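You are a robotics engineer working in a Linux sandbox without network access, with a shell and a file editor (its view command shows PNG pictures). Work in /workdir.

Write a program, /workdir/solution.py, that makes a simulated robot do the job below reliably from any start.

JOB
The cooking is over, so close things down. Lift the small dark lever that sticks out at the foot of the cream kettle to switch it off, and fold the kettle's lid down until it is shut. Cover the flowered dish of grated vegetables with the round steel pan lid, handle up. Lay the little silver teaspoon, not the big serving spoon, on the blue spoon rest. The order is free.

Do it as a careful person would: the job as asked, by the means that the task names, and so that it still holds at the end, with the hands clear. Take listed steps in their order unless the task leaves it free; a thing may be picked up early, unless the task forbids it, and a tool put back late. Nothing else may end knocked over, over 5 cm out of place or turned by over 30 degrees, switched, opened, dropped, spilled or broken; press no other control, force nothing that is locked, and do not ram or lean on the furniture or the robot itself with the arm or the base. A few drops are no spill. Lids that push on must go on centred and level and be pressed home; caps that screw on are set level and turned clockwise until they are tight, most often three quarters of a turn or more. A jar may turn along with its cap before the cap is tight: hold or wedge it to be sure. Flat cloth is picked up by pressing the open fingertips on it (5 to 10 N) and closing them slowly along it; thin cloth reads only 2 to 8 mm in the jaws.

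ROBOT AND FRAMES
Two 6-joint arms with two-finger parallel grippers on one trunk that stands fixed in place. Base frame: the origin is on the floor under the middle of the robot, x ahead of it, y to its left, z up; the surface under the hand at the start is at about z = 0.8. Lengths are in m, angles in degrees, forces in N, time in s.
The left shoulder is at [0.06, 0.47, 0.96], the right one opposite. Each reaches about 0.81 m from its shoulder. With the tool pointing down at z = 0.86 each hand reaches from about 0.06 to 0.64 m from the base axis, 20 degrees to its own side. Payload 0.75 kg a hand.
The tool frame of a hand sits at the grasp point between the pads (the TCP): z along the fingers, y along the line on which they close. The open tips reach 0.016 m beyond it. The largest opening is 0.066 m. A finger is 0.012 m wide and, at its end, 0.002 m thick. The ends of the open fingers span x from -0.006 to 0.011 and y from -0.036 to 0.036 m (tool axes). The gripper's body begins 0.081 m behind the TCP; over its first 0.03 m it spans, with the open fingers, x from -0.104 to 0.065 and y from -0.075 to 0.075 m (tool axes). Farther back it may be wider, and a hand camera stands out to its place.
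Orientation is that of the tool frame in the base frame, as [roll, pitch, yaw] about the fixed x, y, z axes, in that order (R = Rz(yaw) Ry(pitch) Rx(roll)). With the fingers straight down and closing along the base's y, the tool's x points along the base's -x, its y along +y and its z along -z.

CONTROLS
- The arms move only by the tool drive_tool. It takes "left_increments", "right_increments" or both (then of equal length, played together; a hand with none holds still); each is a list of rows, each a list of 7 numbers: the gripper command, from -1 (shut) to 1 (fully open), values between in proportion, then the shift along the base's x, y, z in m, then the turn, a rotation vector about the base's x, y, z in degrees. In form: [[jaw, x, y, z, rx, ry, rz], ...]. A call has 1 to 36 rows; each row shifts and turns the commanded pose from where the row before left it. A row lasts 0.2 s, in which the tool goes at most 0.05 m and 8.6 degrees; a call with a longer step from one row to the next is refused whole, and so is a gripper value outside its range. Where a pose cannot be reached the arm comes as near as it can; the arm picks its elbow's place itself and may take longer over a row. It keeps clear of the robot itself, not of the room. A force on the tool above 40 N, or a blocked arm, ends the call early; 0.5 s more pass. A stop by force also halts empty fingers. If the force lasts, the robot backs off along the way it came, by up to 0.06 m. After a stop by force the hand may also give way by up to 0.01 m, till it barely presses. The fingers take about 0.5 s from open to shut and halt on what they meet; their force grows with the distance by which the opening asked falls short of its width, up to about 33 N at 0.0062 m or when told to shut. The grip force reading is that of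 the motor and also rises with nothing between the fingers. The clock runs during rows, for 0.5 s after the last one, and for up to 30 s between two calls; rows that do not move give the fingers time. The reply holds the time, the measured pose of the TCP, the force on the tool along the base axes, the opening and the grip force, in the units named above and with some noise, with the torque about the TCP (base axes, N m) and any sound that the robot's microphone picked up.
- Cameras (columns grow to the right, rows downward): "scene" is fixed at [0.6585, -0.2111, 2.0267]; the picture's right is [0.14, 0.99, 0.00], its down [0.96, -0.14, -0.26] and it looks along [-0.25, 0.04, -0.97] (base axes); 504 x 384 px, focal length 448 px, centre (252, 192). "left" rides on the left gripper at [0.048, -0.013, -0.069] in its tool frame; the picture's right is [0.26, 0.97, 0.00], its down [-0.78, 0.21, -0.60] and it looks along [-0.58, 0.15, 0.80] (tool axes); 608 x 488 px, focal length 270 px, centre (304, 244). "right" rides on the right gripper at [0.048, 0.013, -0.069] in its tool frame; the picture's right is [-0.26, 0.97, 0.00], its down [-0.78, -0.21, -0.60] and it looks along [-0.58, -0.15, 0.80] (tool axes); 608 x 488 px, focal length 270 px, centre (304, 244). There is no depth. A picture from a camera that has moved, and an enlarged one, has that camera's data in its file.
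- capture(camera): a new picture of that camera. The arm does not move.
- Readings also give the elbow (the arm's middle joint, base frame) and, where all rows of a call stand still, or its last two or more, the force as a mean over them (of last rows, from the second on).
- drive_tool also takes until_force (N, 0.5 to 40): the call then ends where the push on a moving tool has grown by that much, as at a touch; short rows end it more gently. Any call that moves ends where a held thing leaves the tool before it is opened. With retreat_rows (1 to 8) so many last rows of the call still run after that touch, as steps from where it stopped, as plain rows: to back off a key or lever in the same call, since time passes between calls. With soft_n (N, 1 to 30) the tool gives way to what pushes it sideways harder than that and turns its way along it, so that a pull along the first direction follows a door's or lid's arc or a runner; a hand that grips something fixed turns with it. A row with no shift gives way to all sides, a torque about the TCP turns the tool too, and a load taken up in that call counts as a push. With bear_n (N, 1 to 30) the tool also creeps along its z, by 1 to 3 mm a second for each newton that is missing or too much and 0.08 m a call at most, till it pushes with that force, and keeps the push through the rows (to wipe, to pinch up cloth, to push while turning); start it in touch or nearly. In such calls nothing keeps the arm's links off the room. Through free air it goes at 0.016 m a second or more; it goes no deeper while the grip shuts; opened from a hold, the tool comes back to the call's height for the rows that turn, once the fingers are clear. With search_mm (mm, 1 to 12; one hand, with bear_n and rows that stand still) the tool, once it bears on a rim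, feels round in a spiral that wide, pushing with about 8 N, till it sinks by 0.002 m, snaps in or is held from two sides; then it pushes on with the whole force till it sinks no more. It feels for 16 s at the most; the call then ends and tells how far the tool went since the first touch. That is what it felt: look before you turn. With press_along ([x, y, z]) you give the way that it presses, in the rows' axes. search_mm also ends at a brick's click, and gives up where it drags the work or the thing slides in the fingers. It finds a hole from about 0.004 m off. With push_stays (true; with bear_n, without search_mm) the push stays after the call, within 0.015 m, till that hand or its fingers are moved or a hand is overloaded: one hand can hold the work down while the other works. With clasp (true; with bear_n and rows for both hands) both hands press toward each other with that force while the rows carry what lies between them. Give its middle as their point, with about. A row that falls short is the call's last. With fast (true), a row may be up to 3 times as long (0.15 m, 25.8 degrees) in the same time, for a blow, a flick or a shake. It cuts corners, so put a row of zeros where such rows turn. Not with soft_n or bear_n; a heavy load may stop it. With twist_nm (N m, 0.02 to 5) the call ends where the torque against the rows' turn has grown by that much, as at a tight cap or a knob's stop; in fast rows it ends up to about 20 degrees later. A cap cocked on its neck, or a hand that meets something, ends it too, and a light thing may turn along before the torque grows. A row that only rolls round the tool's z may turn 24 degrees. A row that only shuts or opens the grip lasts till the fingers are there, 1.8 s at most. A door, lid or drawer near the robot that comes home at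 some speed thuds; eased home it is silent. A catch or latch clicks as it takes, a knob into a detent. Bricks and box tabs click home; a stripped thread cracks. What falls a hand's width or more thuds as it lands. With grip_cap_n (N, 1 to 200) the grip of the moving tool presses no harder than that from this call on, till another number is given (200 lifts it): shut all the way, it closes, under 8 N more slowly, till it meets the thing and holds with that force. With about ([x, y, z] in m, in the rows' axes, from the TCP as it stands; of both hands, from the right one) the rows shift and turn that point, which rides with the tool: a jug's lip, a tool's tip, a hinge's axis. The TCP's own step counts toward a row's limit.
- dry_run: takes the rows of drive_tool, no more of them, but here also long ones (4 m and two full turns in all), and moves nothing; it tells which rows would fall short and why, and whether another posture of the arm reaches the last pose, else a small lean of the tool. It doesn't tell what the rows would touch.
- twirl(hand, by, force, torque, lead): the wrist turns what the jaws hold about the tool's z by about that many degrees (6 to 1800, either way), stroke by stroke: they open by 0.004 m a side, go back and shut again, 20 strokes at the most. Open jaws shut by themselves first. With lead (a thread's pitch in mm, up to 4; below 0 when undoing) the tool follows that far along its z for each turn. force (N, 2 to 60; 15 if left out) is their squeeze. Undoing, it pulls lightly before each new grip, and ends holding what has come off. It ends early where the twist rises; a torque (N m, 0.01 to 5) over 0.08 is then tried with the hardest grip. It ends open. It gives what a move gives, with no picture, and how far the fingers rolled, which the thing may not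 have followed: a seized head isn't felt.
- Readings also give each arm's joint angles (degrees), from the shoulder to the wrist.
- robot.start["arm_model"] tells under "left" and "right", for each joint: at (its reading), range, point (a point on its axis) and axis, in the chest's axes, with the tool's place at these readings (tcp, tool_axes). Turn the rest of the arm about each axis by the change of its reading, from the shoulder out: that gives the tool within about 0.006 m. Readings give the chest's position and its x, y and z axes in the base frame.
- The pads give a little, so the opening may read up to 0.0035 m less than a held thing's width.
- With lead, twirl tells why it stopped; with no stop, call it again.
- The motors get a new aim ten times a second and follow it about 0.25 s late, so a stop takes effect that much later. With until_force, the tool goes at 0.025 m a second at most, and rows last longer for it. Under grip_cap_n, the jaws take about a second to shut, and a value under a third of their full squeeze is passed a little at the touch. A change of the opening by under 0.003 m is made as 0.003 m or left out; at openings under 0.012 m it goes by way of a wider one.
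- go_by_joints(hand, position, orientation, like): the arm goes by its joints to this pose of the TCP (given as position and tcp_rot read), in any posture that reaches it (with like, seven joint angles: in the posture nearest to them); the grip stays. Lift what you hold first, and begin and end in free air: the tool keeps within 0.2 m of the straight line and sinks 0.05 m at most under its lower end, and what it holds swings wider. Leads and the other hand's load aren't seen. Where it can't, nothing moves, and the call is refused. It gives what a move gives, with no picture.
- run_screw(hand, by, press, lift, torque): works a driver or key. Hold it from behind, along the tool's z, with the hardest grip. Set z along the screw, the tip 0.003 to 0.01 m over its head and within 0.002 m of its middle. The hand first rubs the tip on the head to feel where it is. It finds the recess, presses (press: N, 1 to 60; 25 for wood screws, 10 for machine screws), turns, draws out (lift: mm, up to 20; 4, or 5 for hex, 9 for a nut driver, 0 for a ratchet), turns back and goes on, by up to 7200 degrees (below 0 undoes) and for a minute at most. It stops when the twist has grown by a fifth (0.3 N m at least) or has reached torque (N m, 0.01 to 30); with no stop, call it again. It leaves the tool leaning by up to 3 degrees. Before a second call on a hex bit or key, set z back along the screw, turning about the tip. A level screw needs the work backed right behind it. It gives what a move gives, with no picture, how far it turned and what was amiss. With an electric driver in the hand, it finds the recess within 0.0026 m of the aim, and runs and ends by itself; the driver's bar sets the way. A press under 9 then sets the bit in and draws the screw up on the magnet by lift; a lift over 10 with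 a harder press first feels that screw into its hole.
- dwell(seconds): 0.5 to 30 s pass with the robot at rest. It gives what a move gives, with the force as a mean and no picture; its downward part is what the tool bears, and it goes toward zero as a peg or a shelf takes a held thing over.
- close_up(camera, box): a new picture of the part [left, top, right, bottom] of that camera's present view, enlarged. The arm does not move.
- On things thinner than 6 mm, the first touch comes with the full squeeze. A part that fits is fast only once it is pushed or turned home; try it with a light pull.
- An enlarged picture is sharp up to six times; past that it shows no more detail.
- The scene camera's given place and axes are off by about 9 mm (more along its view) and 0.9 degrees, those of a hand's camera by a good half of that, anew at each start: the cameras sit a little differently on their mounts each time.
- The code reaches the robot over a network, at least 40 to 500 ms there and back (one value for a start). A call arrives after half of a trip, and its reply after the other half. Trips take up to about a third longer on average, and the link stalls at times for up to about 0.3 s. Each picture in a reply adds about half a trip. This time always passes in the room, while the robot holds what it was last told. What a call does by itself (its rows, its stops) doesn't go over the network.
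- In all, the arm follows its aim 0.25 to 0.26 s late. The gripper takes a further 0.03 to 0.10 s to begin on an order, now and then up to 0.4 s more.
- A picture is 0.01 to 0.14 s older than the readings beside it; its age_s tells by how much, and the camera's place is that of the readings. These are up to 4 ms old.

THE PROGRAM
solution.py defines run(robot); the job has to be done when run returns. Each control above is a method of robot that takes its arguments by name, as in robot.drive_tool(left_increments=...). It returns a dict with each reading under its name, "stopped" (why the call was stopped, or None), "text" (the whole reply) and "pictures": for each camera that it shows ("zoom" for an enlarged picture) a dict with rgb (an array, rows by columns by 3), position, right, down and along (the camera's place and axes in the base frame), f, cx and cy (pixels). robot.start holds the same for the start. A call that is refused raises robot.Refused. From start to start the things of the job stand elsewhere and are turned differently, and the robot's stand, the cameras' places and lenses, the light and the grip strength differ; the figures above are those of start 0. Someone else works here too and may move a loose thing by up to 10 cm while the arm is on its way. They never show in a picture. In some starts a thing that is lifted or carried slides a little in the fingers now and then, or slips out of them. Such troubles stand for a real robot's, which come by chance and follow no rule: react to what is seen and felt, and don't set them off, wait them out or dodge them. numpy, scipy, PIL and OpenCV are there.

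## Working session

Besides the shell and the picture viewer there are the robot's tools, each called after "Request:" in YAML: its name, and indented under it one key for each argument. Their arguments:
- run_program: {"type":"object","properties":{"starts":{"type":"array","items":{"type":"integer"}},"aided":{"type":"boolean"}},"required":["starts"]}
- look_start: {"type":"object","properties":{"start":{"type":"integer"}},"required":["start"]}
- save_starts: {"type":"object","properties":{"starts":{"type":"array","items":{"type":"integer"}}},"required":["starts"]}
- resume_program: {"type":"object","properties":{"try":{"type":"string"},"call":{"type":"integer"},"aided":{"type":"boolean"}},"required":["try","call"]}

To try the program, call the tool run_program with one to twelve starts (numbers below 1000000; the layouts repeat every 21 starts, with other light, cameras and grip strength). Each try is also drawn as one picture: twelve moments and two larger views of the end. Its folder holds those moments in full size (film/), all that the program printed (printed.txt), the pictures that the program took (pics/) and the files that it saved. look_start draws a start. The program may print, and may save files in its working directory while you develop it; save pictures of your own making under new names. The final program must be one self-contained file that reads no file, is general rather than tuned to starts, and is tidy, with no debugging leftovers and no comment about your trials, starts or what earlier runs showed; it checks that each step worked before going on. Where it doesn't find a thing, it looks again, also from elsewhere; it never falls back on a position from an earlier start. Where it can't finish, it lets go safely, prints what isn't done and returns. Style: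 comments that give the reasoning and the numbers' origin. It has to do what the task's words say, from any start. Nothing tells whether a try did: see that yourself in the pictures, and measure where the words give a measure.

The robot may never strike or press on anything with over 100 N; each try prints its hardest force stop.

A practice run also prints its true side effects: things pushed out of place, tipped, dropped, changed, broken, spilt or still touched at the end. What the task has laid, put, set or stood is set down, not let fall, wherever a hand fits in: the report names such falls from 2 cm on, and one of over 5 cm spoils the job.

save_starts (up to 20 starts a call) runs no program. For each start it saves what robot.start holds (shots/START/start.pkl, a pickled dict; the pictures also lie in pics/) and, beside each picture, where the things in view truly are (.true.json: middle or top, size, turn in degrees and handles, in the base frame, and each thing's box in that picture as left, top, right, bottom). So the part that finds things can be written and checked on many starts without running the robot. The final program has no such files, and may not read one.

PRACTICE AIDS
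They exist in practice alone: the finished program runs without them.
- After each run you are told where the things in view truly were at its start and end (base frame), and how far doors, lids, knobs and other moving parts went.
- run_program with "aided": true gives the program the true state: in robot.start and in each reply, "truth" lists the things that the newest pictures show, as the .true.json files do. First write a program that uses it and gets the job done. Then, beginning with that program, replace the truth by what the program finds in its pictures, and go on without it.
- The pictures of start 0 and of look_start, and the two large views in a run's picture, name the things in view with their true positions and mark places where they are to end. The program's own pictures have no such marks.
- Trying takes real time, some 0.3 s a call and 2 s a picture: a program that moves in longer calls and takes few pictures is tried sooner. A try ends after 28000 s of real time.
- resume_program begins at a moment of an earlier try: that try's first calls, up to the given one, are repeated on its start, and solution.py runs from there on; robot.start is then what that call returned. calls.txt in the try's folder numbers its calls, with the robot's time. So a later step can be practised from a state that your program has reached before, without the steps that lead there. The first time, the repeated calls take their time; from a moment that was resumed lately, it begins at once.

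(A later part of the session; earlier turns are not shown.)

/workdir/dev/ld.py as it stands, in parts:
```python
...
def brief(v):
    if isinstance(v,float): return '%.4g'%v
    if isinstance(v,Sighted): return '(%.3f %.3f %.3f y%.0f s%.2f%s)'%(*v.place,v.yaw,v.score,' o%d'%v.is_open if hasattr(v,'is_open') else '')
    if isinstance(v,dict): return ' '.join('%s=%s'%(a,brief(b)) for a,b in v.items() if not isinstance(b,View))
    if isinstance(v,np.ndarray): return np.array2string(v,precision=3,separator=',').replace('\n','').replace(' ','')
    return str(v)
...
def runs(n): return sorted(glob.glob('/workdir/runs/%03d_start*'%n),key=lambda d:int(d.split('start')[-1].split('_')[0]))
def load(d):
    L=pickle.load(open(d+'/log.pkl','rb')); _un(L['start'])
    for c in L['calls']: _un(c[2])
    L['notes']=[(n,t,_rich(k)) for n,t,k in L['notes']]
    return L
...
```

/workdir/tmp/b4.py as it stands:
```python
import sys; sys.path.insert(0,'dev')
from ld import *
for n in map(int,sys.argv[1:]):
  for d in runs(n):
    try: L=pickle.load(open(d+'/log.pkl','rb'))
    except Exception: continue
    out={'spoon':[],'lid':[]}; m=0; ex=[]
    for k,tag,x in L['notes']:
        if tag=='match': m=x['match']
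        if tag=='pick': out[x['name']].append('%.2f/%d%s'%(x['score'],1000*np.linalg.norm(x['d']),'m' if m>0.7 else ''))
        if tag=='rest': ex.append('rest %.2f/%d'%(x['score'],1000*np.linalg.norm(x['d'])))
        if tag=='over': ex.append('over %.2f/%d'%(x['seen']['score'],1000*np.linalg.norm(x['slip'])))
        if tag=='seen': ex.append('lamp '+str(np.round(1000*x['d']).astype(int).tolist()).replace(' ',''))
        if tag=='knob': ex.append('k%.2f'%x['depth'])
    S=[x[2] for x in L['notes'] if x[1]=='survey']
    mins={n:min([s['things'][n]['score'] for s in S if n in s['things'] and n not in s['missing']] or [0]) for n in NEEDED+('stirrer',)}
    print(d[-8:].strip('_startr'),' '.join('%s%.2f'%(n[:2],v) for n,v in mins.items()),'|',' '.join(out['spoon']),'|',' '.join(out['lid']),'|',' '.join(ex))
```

```bash
cd /workdir; python3 tmp/b4.py 28; cat > tmp/b7.py <<'EOF'
import sys; sys.path.insert(0,'dev')
from ld import *
for d in runs(int(sys.argv[1])):
    L=pickle.load(open(d+'/log.pkl','rb'))
    print(d[-3:],'cal',' '.join('%.2f'%x['match'] for k,t,x in L['notes'] if t=='match')[:20],'| grooves',' '.join('%.2f/%d'%(x['seen']['score'],1000*np.linalg.norm(x['d'])) for k,t,x in L['notes'] if t=='grooves'),'| kettle',[x['seen'] and '%.2f/%d'%(x['seen']['score'],1000*np.linalg.norm(x['d'])) for k,t,x in L['notes'] if t=='kettle'],'| lamp',[int(x['dot']) for k,t,x in L['notes'] if t=='lamp'])
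EOF
python3 tmp/b7.py 28; python3 - <<'EOF'
import sys; sys.path.insert(0,'dev')
from ld import *
L=load('runs/028_start266')
for k,tag,d in L['notes'][:75]:
    if tag=='survey': print(k,tag,brief({n:t for n,t in d['things'].items() if n in('spoon',)}),d['missing'])
    elif tag in('trouble','pick','plan','grip') and k<150: print(k,tag,brief({a:b for a,b in d.items() if a not in('spoon','seat')}))
EOF
```

```text
109 ke0.67 di0.99 li0.46 re0.91 sp0.55 st0.77 | 0.82/0m 0.70/0m 0.66/0m 0.81/2m 0.72/0m 0.62/0m | 0.80/1 0.52/3 0.45/2 | rest 0.95/3 lamp [-1,1,-2] k0.93 over 0.63/1 k0.92
110 ke0.62 di0.94 li0.48 re0.92 sp0.67 st0.89 | 0.88/1m 0.80/0m 0.78/0m | 0.82/0m 0.75/1 0.70/0 | rest 0.99/3 lamp [-1,1,-3] k0.90 over 0.64/1 k0.89
111 ke0.56 di1.00 li0.44 re0.93 sp0.74 st0.82 | 0.09/25m 0.68/2m 0.70/3m 0.72/2m | 0.78/1 0.73/1 0.65/2 | rest 0.92/3 lamp [0,1,-1] k0.98 over 0.73/2 k0.95
240 ke0.70 di0.98 li0.47 re0.91 sp0.70 st0.79 | 0.82/0m 0.72/0m 0.62/0 | 0.80/1 0.73/2 0.65/0 | rest 0.98/2 lamp [0,0,-2] k0.57 over 0.51/1 k0.53
250 ke0.51 di0.87 li0.42 re0.87 sp0.73 st0.76 | 0.76/2m 0.70/0m 0.66/0m | 0.86/1m 0.74/0 0.70/0 | rest 0.90/4 lamp [0,0,-2] k0.99 over 0.87/3 k0.97
261 ke0.73 di0.97 li0.45 re0.91 sp0.78 st0.80 | 0.27/24m 0.71/0m 0.70/0m 0.67/0m | 0.79/1m 0.73/0 0.60/0 | rest 0.99/1 lamp [0,-1,-3] k0.96 over 0.57/2 k0.96
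266 ke0.60 di0.99 li0.37 re0.90 sp0.66 st0.77 | 0.85/2m 0.78/0m 0.78/0m 0.10/41m 0.84/0m 0.73/0m 0.66/1 0.85/4m 0.80/1 0.73/0 | 0.76/0m 0.71/3 0.68/1 | rest 0.99/3 lamp [0,1,-2] k0.89 over 0.65/1 k0.91
280 ke0.69 di0.86 li0.32 re0.89 sp0.70 st0.87 | 0.75/2m 0.71/4m 0.78/5m | 0.81/1m 0.77/2 0.70/1 | rest 0.98/3 lamp [0,1,-2] k0.77 over 0.28/4 k0.81
283 ke0.73 di0.99 li0.46 re0.89 sp0.67 st0.81 | 0.82/1m 0.74/0m 0.71/0m | 0.91/1m 0.85/0m 0.79/0 | rest 0.99/3 lamp [0,0,-2] k0.55 over 0.53/2 k0.51
297 ke0.58 di0.78 li0.35 re0.88 sp0.79 st0.86 | 0.83/1m 0.81/0m 0.80/0m | 0.70/0 0.65/2 0.49/1 | rest 1.00/3 lamp [0,0,-2] k0.99 over 0.26/0 k0.93
109 cal 0.93 0.94 0.93 0.90  | grooves 0.37/0 0.33/1 0.34/1 | kettle ['0.66/0'] | lamp [103, 112, 0, 4, 0, 0, 0]
110 cal 0.88 0.93 0.90 0.90  | grooves 0.56/0 0.53/0 0.51/0 | kettle ['0.68/0'] | lamp [102, 130, 5, 5, 0, 0, 0]
111 cal 0.93 0.93 0.89 0.93  | grooves 0.31/1 0.39/1 0.40/1 | kettle ['0.62/0'] | lamp [166, 127, 6, 0, 1, 0, 0]
240 cal 0.86 0.80 0.89 0.89  | grooves 0.59/0 0.55/0 0.60/1 | kettle ['0.61/0'] | lamp [144, 115, 3, -1, -1, -1, -1]
250 cal 0.95 0.92 0.89 0.91  | grooves 0.39/0 0.38/1 0.36/1 | kettle ['0.55/0'] | lamp [136, 112, 2, -1, 0, 0, 0]
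261 cal 0.89 0.96 0.92 0.91  | grooves 0.41/0 0.42/1 0.42/1 | kettle ['0.62/0'] | lamp [126, 131, 0, 0, 0, 0, 0]
266 cal 0.92 0.91 0.91 0.92  | grooves 0.24/0 0.28/1 0.31/1 | kettle ['0.61/0'] | lamp [136, 103, 0, 0, 0, 2, 2]
280 cal 0.85 0.88 0.85 0.86  | grooves 0.22/0 0.20/0 0.17/0 | kettle ['0.69/0'] | lamp [185, 126, 5, 0, 0, 0, 0]
283 cal 0.76 0.79 0.90 0.92  | grooves 0.39/1 0.37/5 0.30/5 | kettle ['0.58/0'] | lamp [100, 100, 4, 3, 2, 2, 2]
297 cal 0.84 0.90 0.83 0.88  | grooves 0.14/0 0.13/1 0.12/1 | kettle ['0.58/0'] | lamp [172, 125, 3, 0, 0, -1, -1]
11 survey spoon=(0.310 -0.136 0.800 y272 s0.76) set()
19 plan grip=[0.003,0.,0.004,0.,0.,-180.] across=False
23 pick name=spoon score=0.8525 d=[0.001,-0.002,0.] yaw=0.1677 tip=[0.309,-0.138,0.854]
26 pick name=spoon score=0.7761 d=[-0.001,0.001,0.] yaw=-0.0357 tip=[0.31,-0.14,0.824]
28 pick name=spoon score=0.7807 d=[-0.,0.,0.] yaw=0.007349 tip=[0.31,-0.141,0.803]
29 grip name=spoon opening=0.0048 tip=[-0.,-0.002,-0.001]
30 trouble t=stopped in row 5 (right hand): the held thing left the tool
42 survey spoon=(0.308 -0.127 0.800 y273 s0.73) set()
42 plan grip=[0.003,0.,0.004,0.,0.,-180.] across=False
46 pick name=spoon score=0.09644 d=[0.036,-0.021,0.] yaw=-2.748 tip=[0.306,-0.129,0.853]
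46 trouble t=the spoon is no longer where it was
58 survey spoon=(0.336 -0.059 0.800 y275 s0.71) set()
58 plan grip=[0.003,0.,0.004,0.,0.,-180.] across=False
62 pick name=spoon score=0.8394 d=[-0.,-0.001,0.] yaw=-0.5746 tip=[0.336,-0.061,0.853]
66 pick name=spoon score=0.7257 d=[0.,-0.,0.] yaw=-0.01298 tip=[0.337,-0.062,0.824]
68 pick name=spoon score=0.6587 d=[0.001,-0.001,0.] yaw=0.8724 tip=[0.337,-0.063,0.806]
69 grip name=spoon opening=0.0048 tip=[-0.,0.,0.001]
72 trouble t=stopped in row 6 (right hand): the held thing left the tool
84 survey spoon=(0.333 -0.106 0.800 y270 s0.66) set()
84 plan grip=[0.003,0.,0.005,12.,0.,-180.] across=False
88 pick name=spoon score=0.8455 d=[-0.001,-0.004,0.] yaw=-0.3092 tip=[0.334,-0.097,0.853]
91 pick name=spoon score=0.7971 d=[0.001,0.001,0.] yaw=0.1745 tip=[0.331,-0.11,0.825]
93 pick name=spoon score=0.7308 d=[-0.,-0.,0.] yaw=-0.04157 tip=[0.332,-0.112,0.805]
94 grip name=spoon opening=0.0048 tip=[-0.,-0.001,-0.001]
115 survey spoon=(0.323 -0.383 0.800 y247 s0.84) set()
115 plan yaw=29.89 lean=50 lamp=[0.002,0.001,-0.]
```

```bash
cd /workdir && ls dev dev/src && wc -l dev/src/*.py && cat dev/build.sh && cat dev/t_seek.py && cat dev/src/00_head.py dev/src/10_geom.py
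```

```text
dev:
build.sh
e1.py
e2.py
e3.py
e4.py
explib.py
k0.py
ld.py
lib.py
mont.py
spy.py
src
t_0.py
t_1.py
t_data.py
t_drop.py
t_k.py
t_look.py
t_seek.py
t_st.py
v0.py

dev/src:
00_head.py
10_geom.py
20_map.py
25_scene.py
30_arm.py
40_find.py
42_solid.py
45_kettle.py
50_job.py
60_steps.py
   31 dev/src/00_head.py
  152 dev/src/10_geom.py
  144 dev/src/20_map.py
   37 dev/src/25_scene.py
  280 dev/src/30_arm.py
  377 dev/src/40_find.py
   61 dev/src/42_solid.py
  106 dev/src/45_kettle.py
  295 dev/src/50_job.py
  455 dev/src/60_steps.py
 1938 total
#!/bin/bash
# build.sh [test file]: solution.py = sources (+ logger and a test driver while developing)
cd /workdir
cat dev/src/*.py > dev/lib.py
if [ -n "$1" ]; then cat dev/lib.py "$@" dev/spy.py > solution.py; else grep -v '# DEV$' dev/lib.py > solution.py; fi
python3 -m py_compile solution.py && wc -l solution.py

# hide things from the scene camera till the hand camera has been used for them
_find = Workplace.find
_hide = {}
def _blind(self, names, view, centre, reach):
    if not _hide:
        x = self.robot.start['right_position']
        _hide['what'] = [{'spoon'}, {'rest', 'dish'}, {'lid'}, {'kettle'}, {'spoon', 'lid'}][int(1e4 * abs(x[1])) % 5]
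        print('hidden', _hide['what'])
    if view is self.view and not _hide.get('done'):
        names = set(names) - _hide['what']
    else:
        _hide['done'] = True
    _find(self, names, view, centre, reach)
    if view is not self.view:
        T = {'spoon': 'teaspoon', 'rest': 'spoon rest', 'dish': 'flowered bowl', 'lid': 'steel pan lid', 'kettle': 'kettle'}
        print('seek', {n: np.round(self.things[n].place, 3).tolist() for n in names if n not in self.missing}, 'missing', self.missing)
Workplace.find = _blind
"""Close the kitchen down: teaspoon on its rest, kettle off and shut, pan lid on the dish.

Everything is measured in one frame: the counter as the scene camera shows it.  The hand
camera finds its own place in that frame by matching the wood grain, which calibrates the
arm to about a millimetre.  The right arm does all the work.  Lengths are in m.
"""
import collections
import contextlib
import copy
import functools
import itertools

import cv2
import numpy as np
from scipy.ndimage import map_coordinates
from scipy.optimize import least_squares, minimize
from scipy.spatial import cKDTree

TOP = 0.8                                    # height of the counter, from the task
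UP = np.array([0.0, 0.0, 1.0])
FULL_OPENING = 0.066
# In the tool's axes.  The task gives the camera's place and the reach of the tips; their
# middle lies 0.0043 m along x, by the fingers' outline in the hand camera.
TIP = np.array([0.0043, 0.0, 0.016])
MOUNT = np.array([0.048, 0.013, -0.0685])


class Trouble(Exception):
    """A step did not work out; the message says how."""


# ---------------------------------------------------------------- geometry

def turn(vector):
    """Rotation matrix of a rotation vector in radians."""
    return cv2.Rodrigues(np.asarray(vector, float))[0]


def turn_vector(matrix):
    """Rotation vector of a rotation matrix; exact for small turns too."""
    half = np.array([matrix[2, 1] - matrix[1, 2], matrix[0, 2] - matrix[2, 0],
                     matrix[1, 0] - matrix[0, 1]]) / 2
    return half if np.trace(matrix) > 2.9999 else cv2.Rodrigues(matrix)[0].ravel()


def upright(matrix):
    """The nearest true rotation to axes that were given rounded."""
    u, _, vt = np.linalg.svd(matrix)
    return u @ vt


def heading(degrees):
    """Level unit vector in that direction."""
    return np.array([np.cos(np.radians(degrees)), np.sin(np.radians(degrees)), 0.0])


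def bearing(vector):
    return float(np.degrees(np.arctan2(vector[1], vector[0])))


def wrap(degrees, period=360):
    return (degrees + period / 2) % period - period / 2


def gap(a, b):
    """Distance between two places, seen from above."""
    return float(np.hypot(a[0] - b[0], a[1] - b[1]))


def at_height(place, z):
    return np.array([place[0], place[1], z])


def circle(centre, radius, count=72):
    angles = np.linspace(0, 2 * np.pi, count, endpoint=False)
    return centre + radius * np.stack([np.cos(angles), np.sin(angles), 0 * angles], -1)


def grid(centre, reach, step):
    """Level raster round a centre; its rows run along x and its columns along y."""
    x, y = (np.arange(-round(r / step), round(r / step) + 1) * step
            for r in np.broadcast_to(reach, 2))
    return centre + np.stack(np.broadcast_arrays(x[:, None], y[None, :], 0.0), -1)


def hand_pose(tip, yaw, lean=0.0, toward=None):
    """A pose of the hand as six numbers between which one can interpolate.

    They are the place of the fingertips, the lean as a level vector in degrees and the
    yaw, which is not wrapped, so that it also says which way round the wrist turns.  The
    fingers close across the yaw; the camera is on the side away from it.
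    """
    return np.r_[tip, lean * heading(yaw if toward is None else toward)[:2], yaw]


def hand_axes(pose):
    lean = turn(np.radians([pose[4], -pose[3], 0]))
    return lean @ turn(np.radians(pose[5]) * UP) @ np.diag([-1.0, 1.0, -1.0])


def pose_of(tip, axes, rough_yaw):
    """The pose with these tool axes whose yaw is within half a turn of the rough one."""
    pose = hand_pose(tip, 0, np.degrees(np.arccos(np.clip(-axes[2, 2], -1, 1))), bearing(axes[:, 2]))
    closing = hand_axes(pose).T @ axes[:, 1]
    pose[5] = rough_yaw + wrap(bearing([closing[1], closing[0]]) - rough_yaw)
    return pose


def shifted(pose, shift):
    return pose + np.r_[shift, 0, 0, 0]


def backed(pose, distance):
    """The pose drawn back along the fingers."""
    return shifted(pose, -distance * hand_axes(pose)[:, 2])


def between(poses, speed):
    """A pose for each row of 0.2 s along straight lines through the poses."""
    rows = []
    for a, b in zip(poses, poses[1:]):
        # 6 degrees leave room for the friction's share under a row's 8.6.
        count = np.ceil(max(np.linalg.norm((b - a)[:3]) / (0.2 * speed), np.linalg.norm((b - a)[3:]) / 6, 1))
        rows += list(np.linspace(a, b, int(count) + 1)[1:])
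    return np.array(rows)


def blur(image, sigma):
    return cv2.GaussianBlur(image, (0, 0), sigma)


def pick(image, pixels):
    """Values of a one-channel image at (column, row) places of any shape."""
    return map_coordinates(image, [pixels[..., 1], pixels[..., 0]], order=1, mode='nearest')


class View:
    """A picture with its camera's place.  'free' is 0 where the fingers hide the room."""

    def __init__(self, picture):
        self.rgb = np.asarray(picture['rgb'], np.float32)
        self.focal = float(picture['f'])
        self.centre = np.array([picture['cx'], picture['cy']], float) - 0.5
        self.place = np.array(picture['position'], float)
        self.axes = upright(np.column_stack([picture[k] for k in ('right', 'down', 'along')]))
        self.free = np.ones(self.rgb.shape[:2], np.float32)

    def moved(self, place, axes):
        other = copy.copy(self)
        other.place, other.axes = place, axes
        return other

    def without(self, *solids):
        """The view with these convex solids masked out."""
        other = copy.copy(self)
        other.free = self.free.copy()
        for solid in solids:
            cv2.fillConvexPoly(other.free, cv2.convexHull(np.int32(self.project(solid))), 0)
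        return other

    def project(self, points):
        local = (np.asarray(points, float) - self.place) @ self.axes
        return self.centre + self.focal * local[..., :2] / np.maximum(local[..., 2:], 1e-3)

    def rays(self, pixels):
        flat = (np.asarray(pixels, float) - self.centre) / self.focal
        return np.concatenate([flat, np.ones(flat.shape[:-1] + (1,))], -1) @ self.axes.T

    def on_level(self, pixels, z):
        rays = self.rays(pixels)
        return self.place + rays * (z - self.place[2]) / rays[..., 2:]

    def sample(self, image, points):
        """The image's values where these points show; 0 outside the picture."""
        pixels = self.project(points).astype(np.float32)
        table = pixels if pixels.ndim == 3 else pixels[None]
        values = cv2.remap(image, table, None, cv2.INTER_LINEAR)
        return values if pixels.ndim == 3 else values[0]

    def sees(self, points):
        return self.sample(self.free, points) > 0.99
```

```bash
cd /workdir && cat dev/src/20_map.py dev/src/25_scene.py
```

```text
# ---------------------------------------------------------------- the counter as a map

def wood(view):
    """1 where the picture shows bare counter: its red is 1.4 to 1.8 times its green."""
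    red, green, blue = np.moveaxis(blur(view.rgb, 1) + 2, -1, 0)
    return ((red > 1.22 * green) & (red > 1.3 * blue) & (red > 30)) * view.free


def light_gains(*views):
    """Gains for red, green and blue that take out the light's strength and the camera's cast.

    They give the bare counter the colour that it has where white china looks white.
    """
    boards = np.vstack([view.rgb[wood(view) > 0] for view in views])
    return np.float32([120, 75, 46] / np.median(boards, 0)) if len(boards) > 1000 else np.ones(3, np.float32)


def balanced(rgb, gains):
    """What was too bright to tell its colour stays white."""
    return np.minimum(rgb * gains, 255 * gains.min())


def grain(view, points, margin):
    """The wood's grain on a raster, coarse and fine, and where the raster shows wood.

    Red minus blue is free of the white glare, which differs between cameras.  Each band
    is scaled to the same contrast everywhere, so that exposure does not matter.
    """
    bare = cv2.erode(wood(view), np.ones((margin, margin)), borderValue=0)
    mask = (view.sample(bare, points) > 0.99).astype(np.float32)
    tone = np.log(np.maximum(view.rgb[..., 0] - view.rgb[..., 2], 0) + 8)
    tone = view.sample(tone, points)

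    def mean(values, sigma):
        return blur(values * mask, sigma) / np.maximum(blur(mask, sigma), 1e-3)

    def band(small, large):
        detail = mean(tone, small) - mean(tone, large)
        return mask * detail / np.sqrt(mean(detail ** 2, 2 * large) + 1e-4)

    return band(2.2, 12), band(1, 6), mask


class CounterMap:
    """The grain of the counter from above, in which a hand camera can find its place."""

    STEP = 0.0015

    def __init__(self, views, centre, reach):
        points = grid(centre, reach, self.STEP)
        self.corner = points[0, 0]
        self.coarse, self.fine, self.mask = np.zeros((3,) + points.shape[:2], np.float32)
        for view in views:
            inside = cv2.erode(view.sees(points).astype(np.uint8), np.ones((7, 7))) > 0
            for layer, part in zip((self.coarse, self.fine, self.mask), grain(view, points, 3)):
                layer[inside] = part[inside]

    def read(self, layer, points):
        cells = ((points - self.corner)[..., 1::-1] / self.STEP).astype(np.float32)
        table = cells if cells.ndim == 3 else cells[None]
        return cv2.remap(layer, table, None, cv2.INTER_LINEAR).reshape(points.shape[:-1])

    def patch(self, view):
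        """The grain that a hand camera sees, out to where its view gets too flat."""
        below = at_height(view.place, TOP)
        reach = min(2.4 * (view.place[2] - TOP), 0.45)
        points = grid(below, reach, self.STEP)
        coarse, fine, mask = grain(view, points, 7)
        mask *= np.linalg.norm(points - below, axis=-1) < reach
        return points, coarse * mask, fine * mask, mask

    def candidates(self, view, points, values, mask, tilt, shift):
        """The best few camera poses within that tilt (degrees) and shift, by correlation."""
        step = 3 * self.STEP
        cells = np.argwhere(mask > 0)
        (top, left), (bottom, right) = cells.min(0), cells.max(0)
        box = np.array([[left, top], [right, top], [right, bottom], [left, bottom]])
        marks = np.vstack([points[box[:, 1], box[:, 0]], points[mask > 0].mean(0)])
        centre = marks[:4].mean(0)
        raster = grid(centre, (marks[2] - centre)[:2], step)
        ground = self.read(self.coarse, grid(centre, (marks[2] - centre)[:2] + shift, step))
        slack = (np.array(ground.shape) - raster.shape[:2]) / 2
        found = []
        for angles in itertools.product(np.arange(-tilt, tilt + 1, 2.0), repeat=3):
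            if np.linalg.norm(angles) > 1.15 * tilt:
                continue
            tipped = turn(np.radians(angles))
            rays = (marks - view.place) @ tipped.T
            landed = view.place + rays * (TOP - view.place[2]) / rays[:, 2:]
            back = marks[4] - landed[4]
            corners = (landed[:4] + back - raster[0, 0])[:, 1::-1] / step
            warp = cv2.getPerspectiveTransform(np.float32(box), np.float32(corners))
            piece = cv2.warpPerspective(values, warp, raster.shape[1::-1])
            _, peak, _, (column, row) = cv2.minMaxLoc(cv2.matchTemplate(ground, piece, cv2.TM_CCORR))
            offset = back + np.r_[([row, column] - slack) * step, 0]
            found.append((peak / np.sqrt(np.sum(piece ** 2) + 1),
                          view.moved(view.place + offset, tipped @ view.axes)))
        return [guess for _, guess in sorted(found, key=lambda f: -f[0])[:6]]

    def align(self, view, rays, values, mask, layer):
        """Gauss-Newton fit of the camera's pose to one layer; rays are in its own axes."""
        skip = 1 + int(np.sqrt(mask.sum() / 8000))
        chosen = mask[::skip, ::skip] > 0
        rays, values = rays[::skip, ::skip][chosen], values[::skip, ::skip][chosen]
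        if len(values) < 200:
            return 0.0, view, None
        slopes = [cv2.Sobel(layer, cv2.CV_32F, *d, scale=1 / 8 / self.STEP) for d in ((0, 1), (1, 0))]
        for _ in range(12):
            arms = rays @ view.axes.T
            arms *= (TOP - view.place[2]) / np.minimum(arms[:, 2:], -1e-3)
            points = view.place + arms
            mapped, known = self.read(layer, points), self.read(self.mask, points) > 0.99
            slope = np.column_stack([self.read(s, points) for s in slopes])
            slope = np.column_stack([slope, -np.sum(slope * arms[:, :2], 1) / arms[:, 2]])
            jacobian = np.column_stack([slope, np.cross(arms, slope)])
            weight = known / (1 + ((values - mapped) / 0.7) ** 2)
            normal = jacobian.T @ (jacobian * weight[:, None])
            step = 1.3 * np.linalg.solve(normal + np.diag([1e4] * 3 + [1e2] * 3),
                                         jacobian.T @ (weight * (values - mapped)))
            view = view.moved(view.place + step[:3], turn(step[3:]) @ view.axes)
        values, mapped = values[known], mapped[known]
        match = values @ mapped / np.sqrt((values @ values) * (mapped @ mapped) + 1e-9)
        # The blur ties some ten cells together, so only every tenth counts as news.
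        return match * min(1, known.mean() / 0.7), view, normal * skip ** 2 / 10

    def locate(self, view, tilt, shift):
        """(correlation, view at its true pose, information matrix of that pose)."""
        points, coarse, _, mask = self.patch(view)
        if mask.sum() < 2000:
            return 0.0, view, None
        rays = (points - view.place) @ view.axes
        guesses = self.candidates(view, points, coarse, mask, tilt, shift) if tilt else [view]
        result = max((self.align(g, rays, coarse, mask, self.coarse) for g in guesses),
                     key=lambda r: r[0])
        for sharp in (False, True):
            view = result[1]
            if result[0] < 0.3 or view.place[2] < TOP + 0.02:
                return 0.0, view, None
            points, coarse, fine, mask = self.patch(view)
            result = self.align(view, (points - view.place) @ view.axes, fine if sharp else coarse,
                                mask, self.fine if sharp else self.coarse)
        return result


def enlarged(robot, camera, whole, wanted, zoom):
    """The part of a camera's whole view that has the wanted pixels, pieced together from close-ups.

    Each close-up has an exposure of its own, so each is scaled to the whole picture's.
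    """
    size = np.array(whole.rgb.shape[1::-1])
    wanted = np.clip(wanted.reshape(-1, 2), 0, size - 1)
    low, high = np.floor(wanted.min(0)), np.ceil(wanted.max(0)) + 1
    tile = np.round(size / zoom)
    view = copy.copy(whole)
    view.focal, view.centre = whole.focal * zoom, (whole.centre - low) * zoom
    columns, rows = np.int32((high - low) * zoom)
    points = view.place + view.rays(np.stack(np.meshgrid(np.arange(columns), np.arange(rows)), -1))
    view.rgb, view.free = whole.sample(whole.rgb, points), whole.sample(whole.free, points)
    counts = np.ceil(np.maximum((high - low - 4) / (tile - 4), 1)).astype(int)
    starts = [np.linspace(a, b - t, n) if n > 1 else [(a + b - t) / 2]
              for a, b, t, n in zip(low, high, tile, counts)]
    for corner in itertools.product(*starts):
        corner = np.clip(np.round(corner), 0, size - tile)
        if not np.all((wanted >= corner) & (wanted < corner + tile), 1).any():
            continue
        box = [int(edge) for edge in np.r_[corner, corner + tile]]
        part = View(robot.close_up(camera=camera, box=box)['pictures']['zoom'])
        inside, pixels = part.sees(points), part.sample(part.rgb, points)
        view.rgb[inside] = pixels[inside] * view.rgb[inside].mean(0) / pixels[inside].mean(0)
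    return view


def scene_view(robot, centre, reach, detail):
    """The scene camera's view of a patch of the counter, on which a pixel is 'detail' wide."""
    whole = View(robot.capture(camera='scene')['pictures']['scene'])
    zoom = np.clip(np.linalg.norm(centre - whole.place) / whole.focal / detail, 1.2, 6)
    view = enlarged(robot, 'scene', whole, whole.project(grid(centre, reach, 0.01)), zoom)
    view.rgb = balanced(view.rgb, light_gains(whole))
    return view
```

```bash
cd /workdir && cat dev/src/30_arm.py
```

```text
# ---------------------------------------------------------------- the arm

def read_axes(reply):
    roll, pitch, yaw = np.radians(reply['right_tcp_rot'])
    return turn([0, 0, yaw]) @ turn([0, pitch, 0]) @ turn([roll, 0, 0])


class Chain:
    """Kinematics of the right arm as its readings have it, for the fingertips."""

    def __init__(self, start):
        model = start['arm_model']['right']
        self.used = [i for i, (low, high) in enumerate(model['range']) if high > low]
        chest, frame = np.array(start['chest position']), np.array(start['chest axes']).T
        self.zero = np.radians(model['at'])[self.used]
        self.limits = np.radians(model['range'])[self.used]
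        self.points = chest + np.array(model['point'])[self.used] @ frame.T
        axes = np.array(model['axis'])[self.used] @ frame.T
        self.axes = axes / np.linalg.norm(axes, axis=1, keepdims=True)
        self.tool = upright(frame @ np.array(model['tool_axes']).T)
        self.tip = chest + frame @ model['tcp'] + self.tool @ TIP
        self.shoulder = self.points[1]

    def forward(self, joints):
        """(tip, tool axes, points on the joints, axes of the joints)."""
        rotation, shift, points, axes = np.eye(3), np.zeros(3), [], []
        for point, axis, angle in zip(self.points, self.axes, joints - self.zero):
            points.append(rotation @ point + shift)
            axes.append(rotation @ axis)
            rotation = rotation @ turn(axis * angle)
            shift = points[-1] - rotation @ point
        return rotation @ self.tip + shift, rotation @ self.tool, np.array(points), np.array(axes)

    def inverse(self, tip, tool, joints):
        """Joints for that pose, by Newton steps from the given ones; None if out of reach."""
        for _ in range(40):
            place, axes, points, spins = self.forward(joints)
            miss = np.r_[tip - place, turn_vector(tool @ axes.T)]
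            if np.abs(miss).max() < 2e-5:
                return joints
            jacobian = np.vstack([np.cross(spins, place - points).T, spins.T])
            step = np.linalg.solve(jacobian.T @ jacobian + 1e-6 * np.eye(6), jacobian.T @ miss)
            joints = joints + step * min(1, 0.3 / np.abs(step).max())
        return None


def finger_edges(view, camera, opening):
    """Pixels along the outline of both fingertips, and the normals that point off them.

    The corners and slopes are those of the fingers in the hand camera's pictures.
    """
    along = np.linspace(0.1, 0.9, 12)[:, None]
    pixels, normals = [], []
    for side in (-1, 1):
        outer, near, far = np.array([[0.0092, side * (opening / 2 + 0.0024), TIP[2]],
                                     [0.0092, side * opening / 2, TIP[2]],
                                     [-0.0006, side * opening / 2, TIP[2]]])
        for a, b in ((outer + 0.03 * np.array([0.203, side * 0.43, -1]), outer), (near, far),
                     (far, far + 0.03 * np.array([-0.36, side * 0.1, -1]))):
            line = view.project(a + along * (b - a) - camera[..., None, :])
            run = line[..., -1:, :] - line[..., :1, :]
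            run *= side / np.linalg.norm(run, axis=-1, keepdims=True)
            pixels.append(line)
            normals.append(np.broadcast_to(run[..., ::-1] * [-1, 1], line.shape))
    return np.concatenate(pixels, -2), np.concatenate(normals, -2)


def find_mount(views, lens, opening):
    """Where the hand camera really sits, from the outline of the open fingers.

    The fingers are black and stay put, so the brightest of several views shows them
    against a light ground.  The mount may be a centimetre or more from the given one.
    """
    image = blur(np.max([v.rgb.max(-1) for v in views], 0), 1)
    view = views[0].moved(np.zeros(3), lens)
    offsets = np.arange(-0.015, 0.0151, 0.0015)
    trials = MOUNT + np.array(list(itertools.product(offsets, repeat=3)))
    pixels, normals = finger_edges(view, trials, opening)
    soft = np.log(blur(image, 2) + 15)
    inside, outside = pick(soft, pixels - 5 * normals), pick(soft, pixels + 5 * normals)
    mount = trials[np.argmax(np.mean(np.minimum(outside - inside, 0.7) - 0.5 * inside, 1))]
    for reach in (8, 4, 3):
        pixels, normals = finger_edges(view, mount, opening)
        across = np.arange(-reach, reach + 0.1, 0.25)
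        probes = pixels[:, None] + across[:, None] * normals[:, None]
        rise = pick(image, probes + normals[:, None]) - pick(image, probes - normals[:, None])
        edges, clear = pixels + across[rise.argmax(1), None] * normals, rise.max(1) > 15
        mount = least_squares(
            lambda m: np.r_[clear * np.sum((finger_edges(view, m, opening)[0] - edges) * normals, 1),
                            (m - MOUNT) / 0.01], mount, loss='soft_l1', x_scale=1e-3).x
    return mount


class Arm:
    """The right arm, moved and read in the frame of the counter's map."""

    # Spread of what is calibrated: six joint offsets (the task says 2 to 6 degrees at the
    # hand); the map's shift, turn and scale, from the scene camera's 9 mm and 0.9 degrees;
    # and the hand camera's turn on its mount, a good half of that.
    SPREAD = np.array([0.04] * 6 + [0.02] * 3 + [0.015] * 3 + [0.012] + [0.008] * 3)
    PIVOT = np.array([0.45, -0.2, TOP])

    def __init__(self, robot):
        self.robot = robot
        self.chain = Chain(robot.start)
        self.errors = np.zeros(len(self.SPREAD))
        self.sightings = []
        self.mount, self.gains = MOUNT, np.ones(3, np.float32)
        self.lens = read_axes(robot.start).T @ View(robot.start['pictures']['right']).axes
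        self.play = np.zeros(6)
        self.order = FULL_OPENING
        self.note(robot.start)

    def note(self, reply):
        """Take over the readings; the pose is read finer than the joints, so refine them."""
        self.reply = reply
        self.opening = reply['right_width']
        joints = np.radians(reply['right_joint angles'])[self.chain.used]
        axes = read_axes(reply)
        finer = self.chain.inverse(reply['right_position'] + axes @ TIP, axes, joints)
        self.joints = joints if finer is None or np.abs(finer - joints).max() > 0.05 else finer

    # -- where the hand truly is

    def in_map(self, points, errors=None):
        """Points of the base frame in the map."""
        errors = self.errors if errors is None else errors
        return self.PIVOT + errors[6:9] + (1 + errors[12]) * (points - self.PIVOT) @ turn(errors[9:12]).T

    def placed(self, joints, errors=None):
        """Tip and tool axes in the map at these readings."""
        errors = self.errors if errors is None else errors
        tip, axes, _, _ = self.chain.forward(joints + errors[:6])
        return self.in_map(tip, errors), turn(errors[9:12]) @ axes

    def camera(self, joints, errors=None):
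        errors = self.errors if errors is None else errors
        tip, axes = self.placed(joints, errors)
        axes = axes @ turn(errors[13:])
        return tip + axes @ (self.mount - TIP), axes @ self.lens

    def bones(self, joints):
        """Shoulder, elbow and wrist in the map."""
        return self.in_map(self.chain.forward(joints + self.errors[:6])[2][[1, 2, 4]])

    @property
    def tip(self):
        return self.placed(self.joints)[0]

    @property
    def pose(self):
        # The joints tell roughly how far round the hand is, beyond half a turn too.
        waist, _, _, forearm, wrist, roll = self.joints
        return pose_of(*self.placed(self.joints), np.degrees(waist - roll - forearm * np.cos(wrist)))

    def misfit(self, sighting, errors):
        joints, seen, whiten = sighting
        place, axes = self.camera(joints, errors)
        return whiten @ np.r_[place - seen.place, turn_vector(axes @ seen.axes.T)]

    def learn(self, joints, seen, information):
        """Fit the arm's errors to all poses at which the hand camera has found itself."""
        # No fit of rigid links is better than about 1 mm and a quarter of a degree.
        floor = np.diag([0.001] * 3 + [0.004] * 3) ** 2
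        spread = np.linalg.inv(information + np.eye(6)) + floor
        self.sightings.append((joints, seen, np.linalg.inv(np.linalg.cholesky(spread))))
        self.errors = least_squares(
            lambda e: np.concatenate([self.misfit(s, e) for s in self.sightings] + [e / self.SPREAD]),
            self.errors, x_scale=self.SPREAD, loss='soft_l1', f_scale=2.5).x

    def picture(self, zoom=1):
        """A new picture of the hand camera, at its calibrated pose and with the fingers masked."""
        view = View(self.robot.capture(camera='right')['pictures']['right'])
        if zoom > 1:
            view = enlarged(self.robot, 'right', view, np.argwhere(view.free.T), zoom)
        view.rgb = balanced(view.rgb, self.gains)
        wedges = [[[x, side * (self.opening / 2 + y), z]
                   for xs, ys, z in (((-0.003, 0.012), (-0.002, 0.005), 0.018),
                                     ((-0.03, 0.026), (-0.002, 0.036), -0.058))
                   for x in xs for y in ys] for side in (-1, 1)]
        return view.moved(self.mount, self.lens).without(*wedges).moved(*self.camera(self.joints))

    # -- planning

    def joints_for(self, pose, near):
        """Readings at which the hand has that pose, or None where the arm can't hold it."""
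        errors = self.errors
        back = turn(errors[9:12]).T
        tip = self.PIVOT + back @ (pose[:3] - self.PIVOT - errors[6:9]) / (1 + errors[12])
        joints = self.chain.inverse(tip, back @ hand_axes(pose), near + errors[:6])
        if joints is None:
            return None
        joints = joints - errors[:6]
        room = np.minimum(joints - self.chain.limits[:, 0], self.chain.limits[:, 1] - joints)
        return joints if room.min() > np.radians(3) else None

    def route(self, poses, joints=None):
        """Joints for each of a series of poses, or None if one is out of reach."""
        if joints is None:
            # Start from a middling posture: turned to the place, elbow up, hand down.
            way = bearing(poses[0][:3] - self.chain.shoulder)
            joints = np.radians([way, 20, 90, 0, 70, way - poses[0][5]])
        route = []
        for pose in poses:
            joints = self.joints_for(pose, joints)
            if joints is None:
                return None
            route.append(joints)
        return route

    # -- moving

    def friction(self, joints):
        """How far each joint trails its command; the shoulder's grows with its load."""
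        reach = gap(self.chain.forward(joints)[0], self.chain.shoulder)
        return np.radians([0.12, 0.35 + 1.2 * reach, 0.42, 0.18, 0.18, 0.18])

    def commanded(self, joints):
        tip, axes, _, _ = self.chain.forward(joints + self.play)
        return tip - axes @ TIP, axes

    def drive(self, rows, **options):
        try:
            reply = self.robot.drive_tool(right_increments=np.array(rows, float).tolist(), **options)
        except self.robot.Refused as refusal:
            raise Trouble('the move was refused: %s' % refusal)
        self.note(reply)
        if reply['stopped'] or 'out of reach' in reply['text']:
            self.play = np.zeros(6)
            raise Trouble((reply['stopped'] or 'the arm fell short').split(';')[0])

    def follow(self, route, extra=0.0, patience=2):
        """Drive through these readings, leading each joint by its friction.

        The rows start from where the hand is read to be, so whatever else holds it off
        its command (sag, a load) is carried along and needs no model.
        """
        jaw = 2 * self.order / FULL_OPENING - 1
        joints, rows = self.joints, []
        place, axes = self.commanded(joints)
        for goal in route:
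            band = self.friction(goal)
            self.play = np.clip(self.play + 8 * (goal - joints) + extra, -band, band)
            joints = goal
            next_place, next_axes = self.commanded(joints + extra)
            step = np.r_[next_place - place, np.degrees(turn_vector(next_axes @ axes.T))]
            parts = int(np.ceil(max(np.linalg.norm(step[:3]) / 0.048, np.linalg.norm(step[3:]) / 8.4, 1)))
            rows += [np.r_[jaw, step / parts]] * parts
            place, axes = next_place, next_axes
        rows.append(np.r_[jaw, np.zeros(6)])
        try:
            for first in range(0, len(rows), 36):
                self.drive(rows[first:first + 36])
        except Trouble as trouble:
            # With the elbow nearly straight, the joints' friction alone can read as 40 N.
            if not patience or 'force' not in str(trouble) or self.joints[2] > np.radians(70):
                raise
            reached = np.argmin(np.abs(route - self.joints).max(1))
            self.follow(route[reached:], patience=patience - 1)

    def move(self, *poses, speed=0.15, within=None):
        """Go through the poses; with 'within', creep on till the tips are that near."""
        route = self.route(between((self.pose,) + poses, speed), self.joints)
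        if route is None:
            raise Trouble('the way is out of reach')
        self.follow(route)
        stuck = np.zeros(6, bool)
        for _ in range(5 if within else 0):
            if np.linalg.norm(self.tip - poses[-1][:3]) < within:
                break
            before, miss = self.joints, route[-1] - self.joints
            # A joint that did not answer a small step is still inside its friction.
            self.follow(route[-1:], stuck * np.sign(miss) * np.radians(0.15))
            stuck = (np.abs(self.joints - before) < 0.3 * np.abs(miss)) & (np.abs(miss) > np.radians(0.1))

    def set_opening(self, opening, **options):
        self.order = opening
        self.drive([np.r_[2 * opening / FULL_OPENING - 1, np.zeros(6)]] * 2, **options)
```

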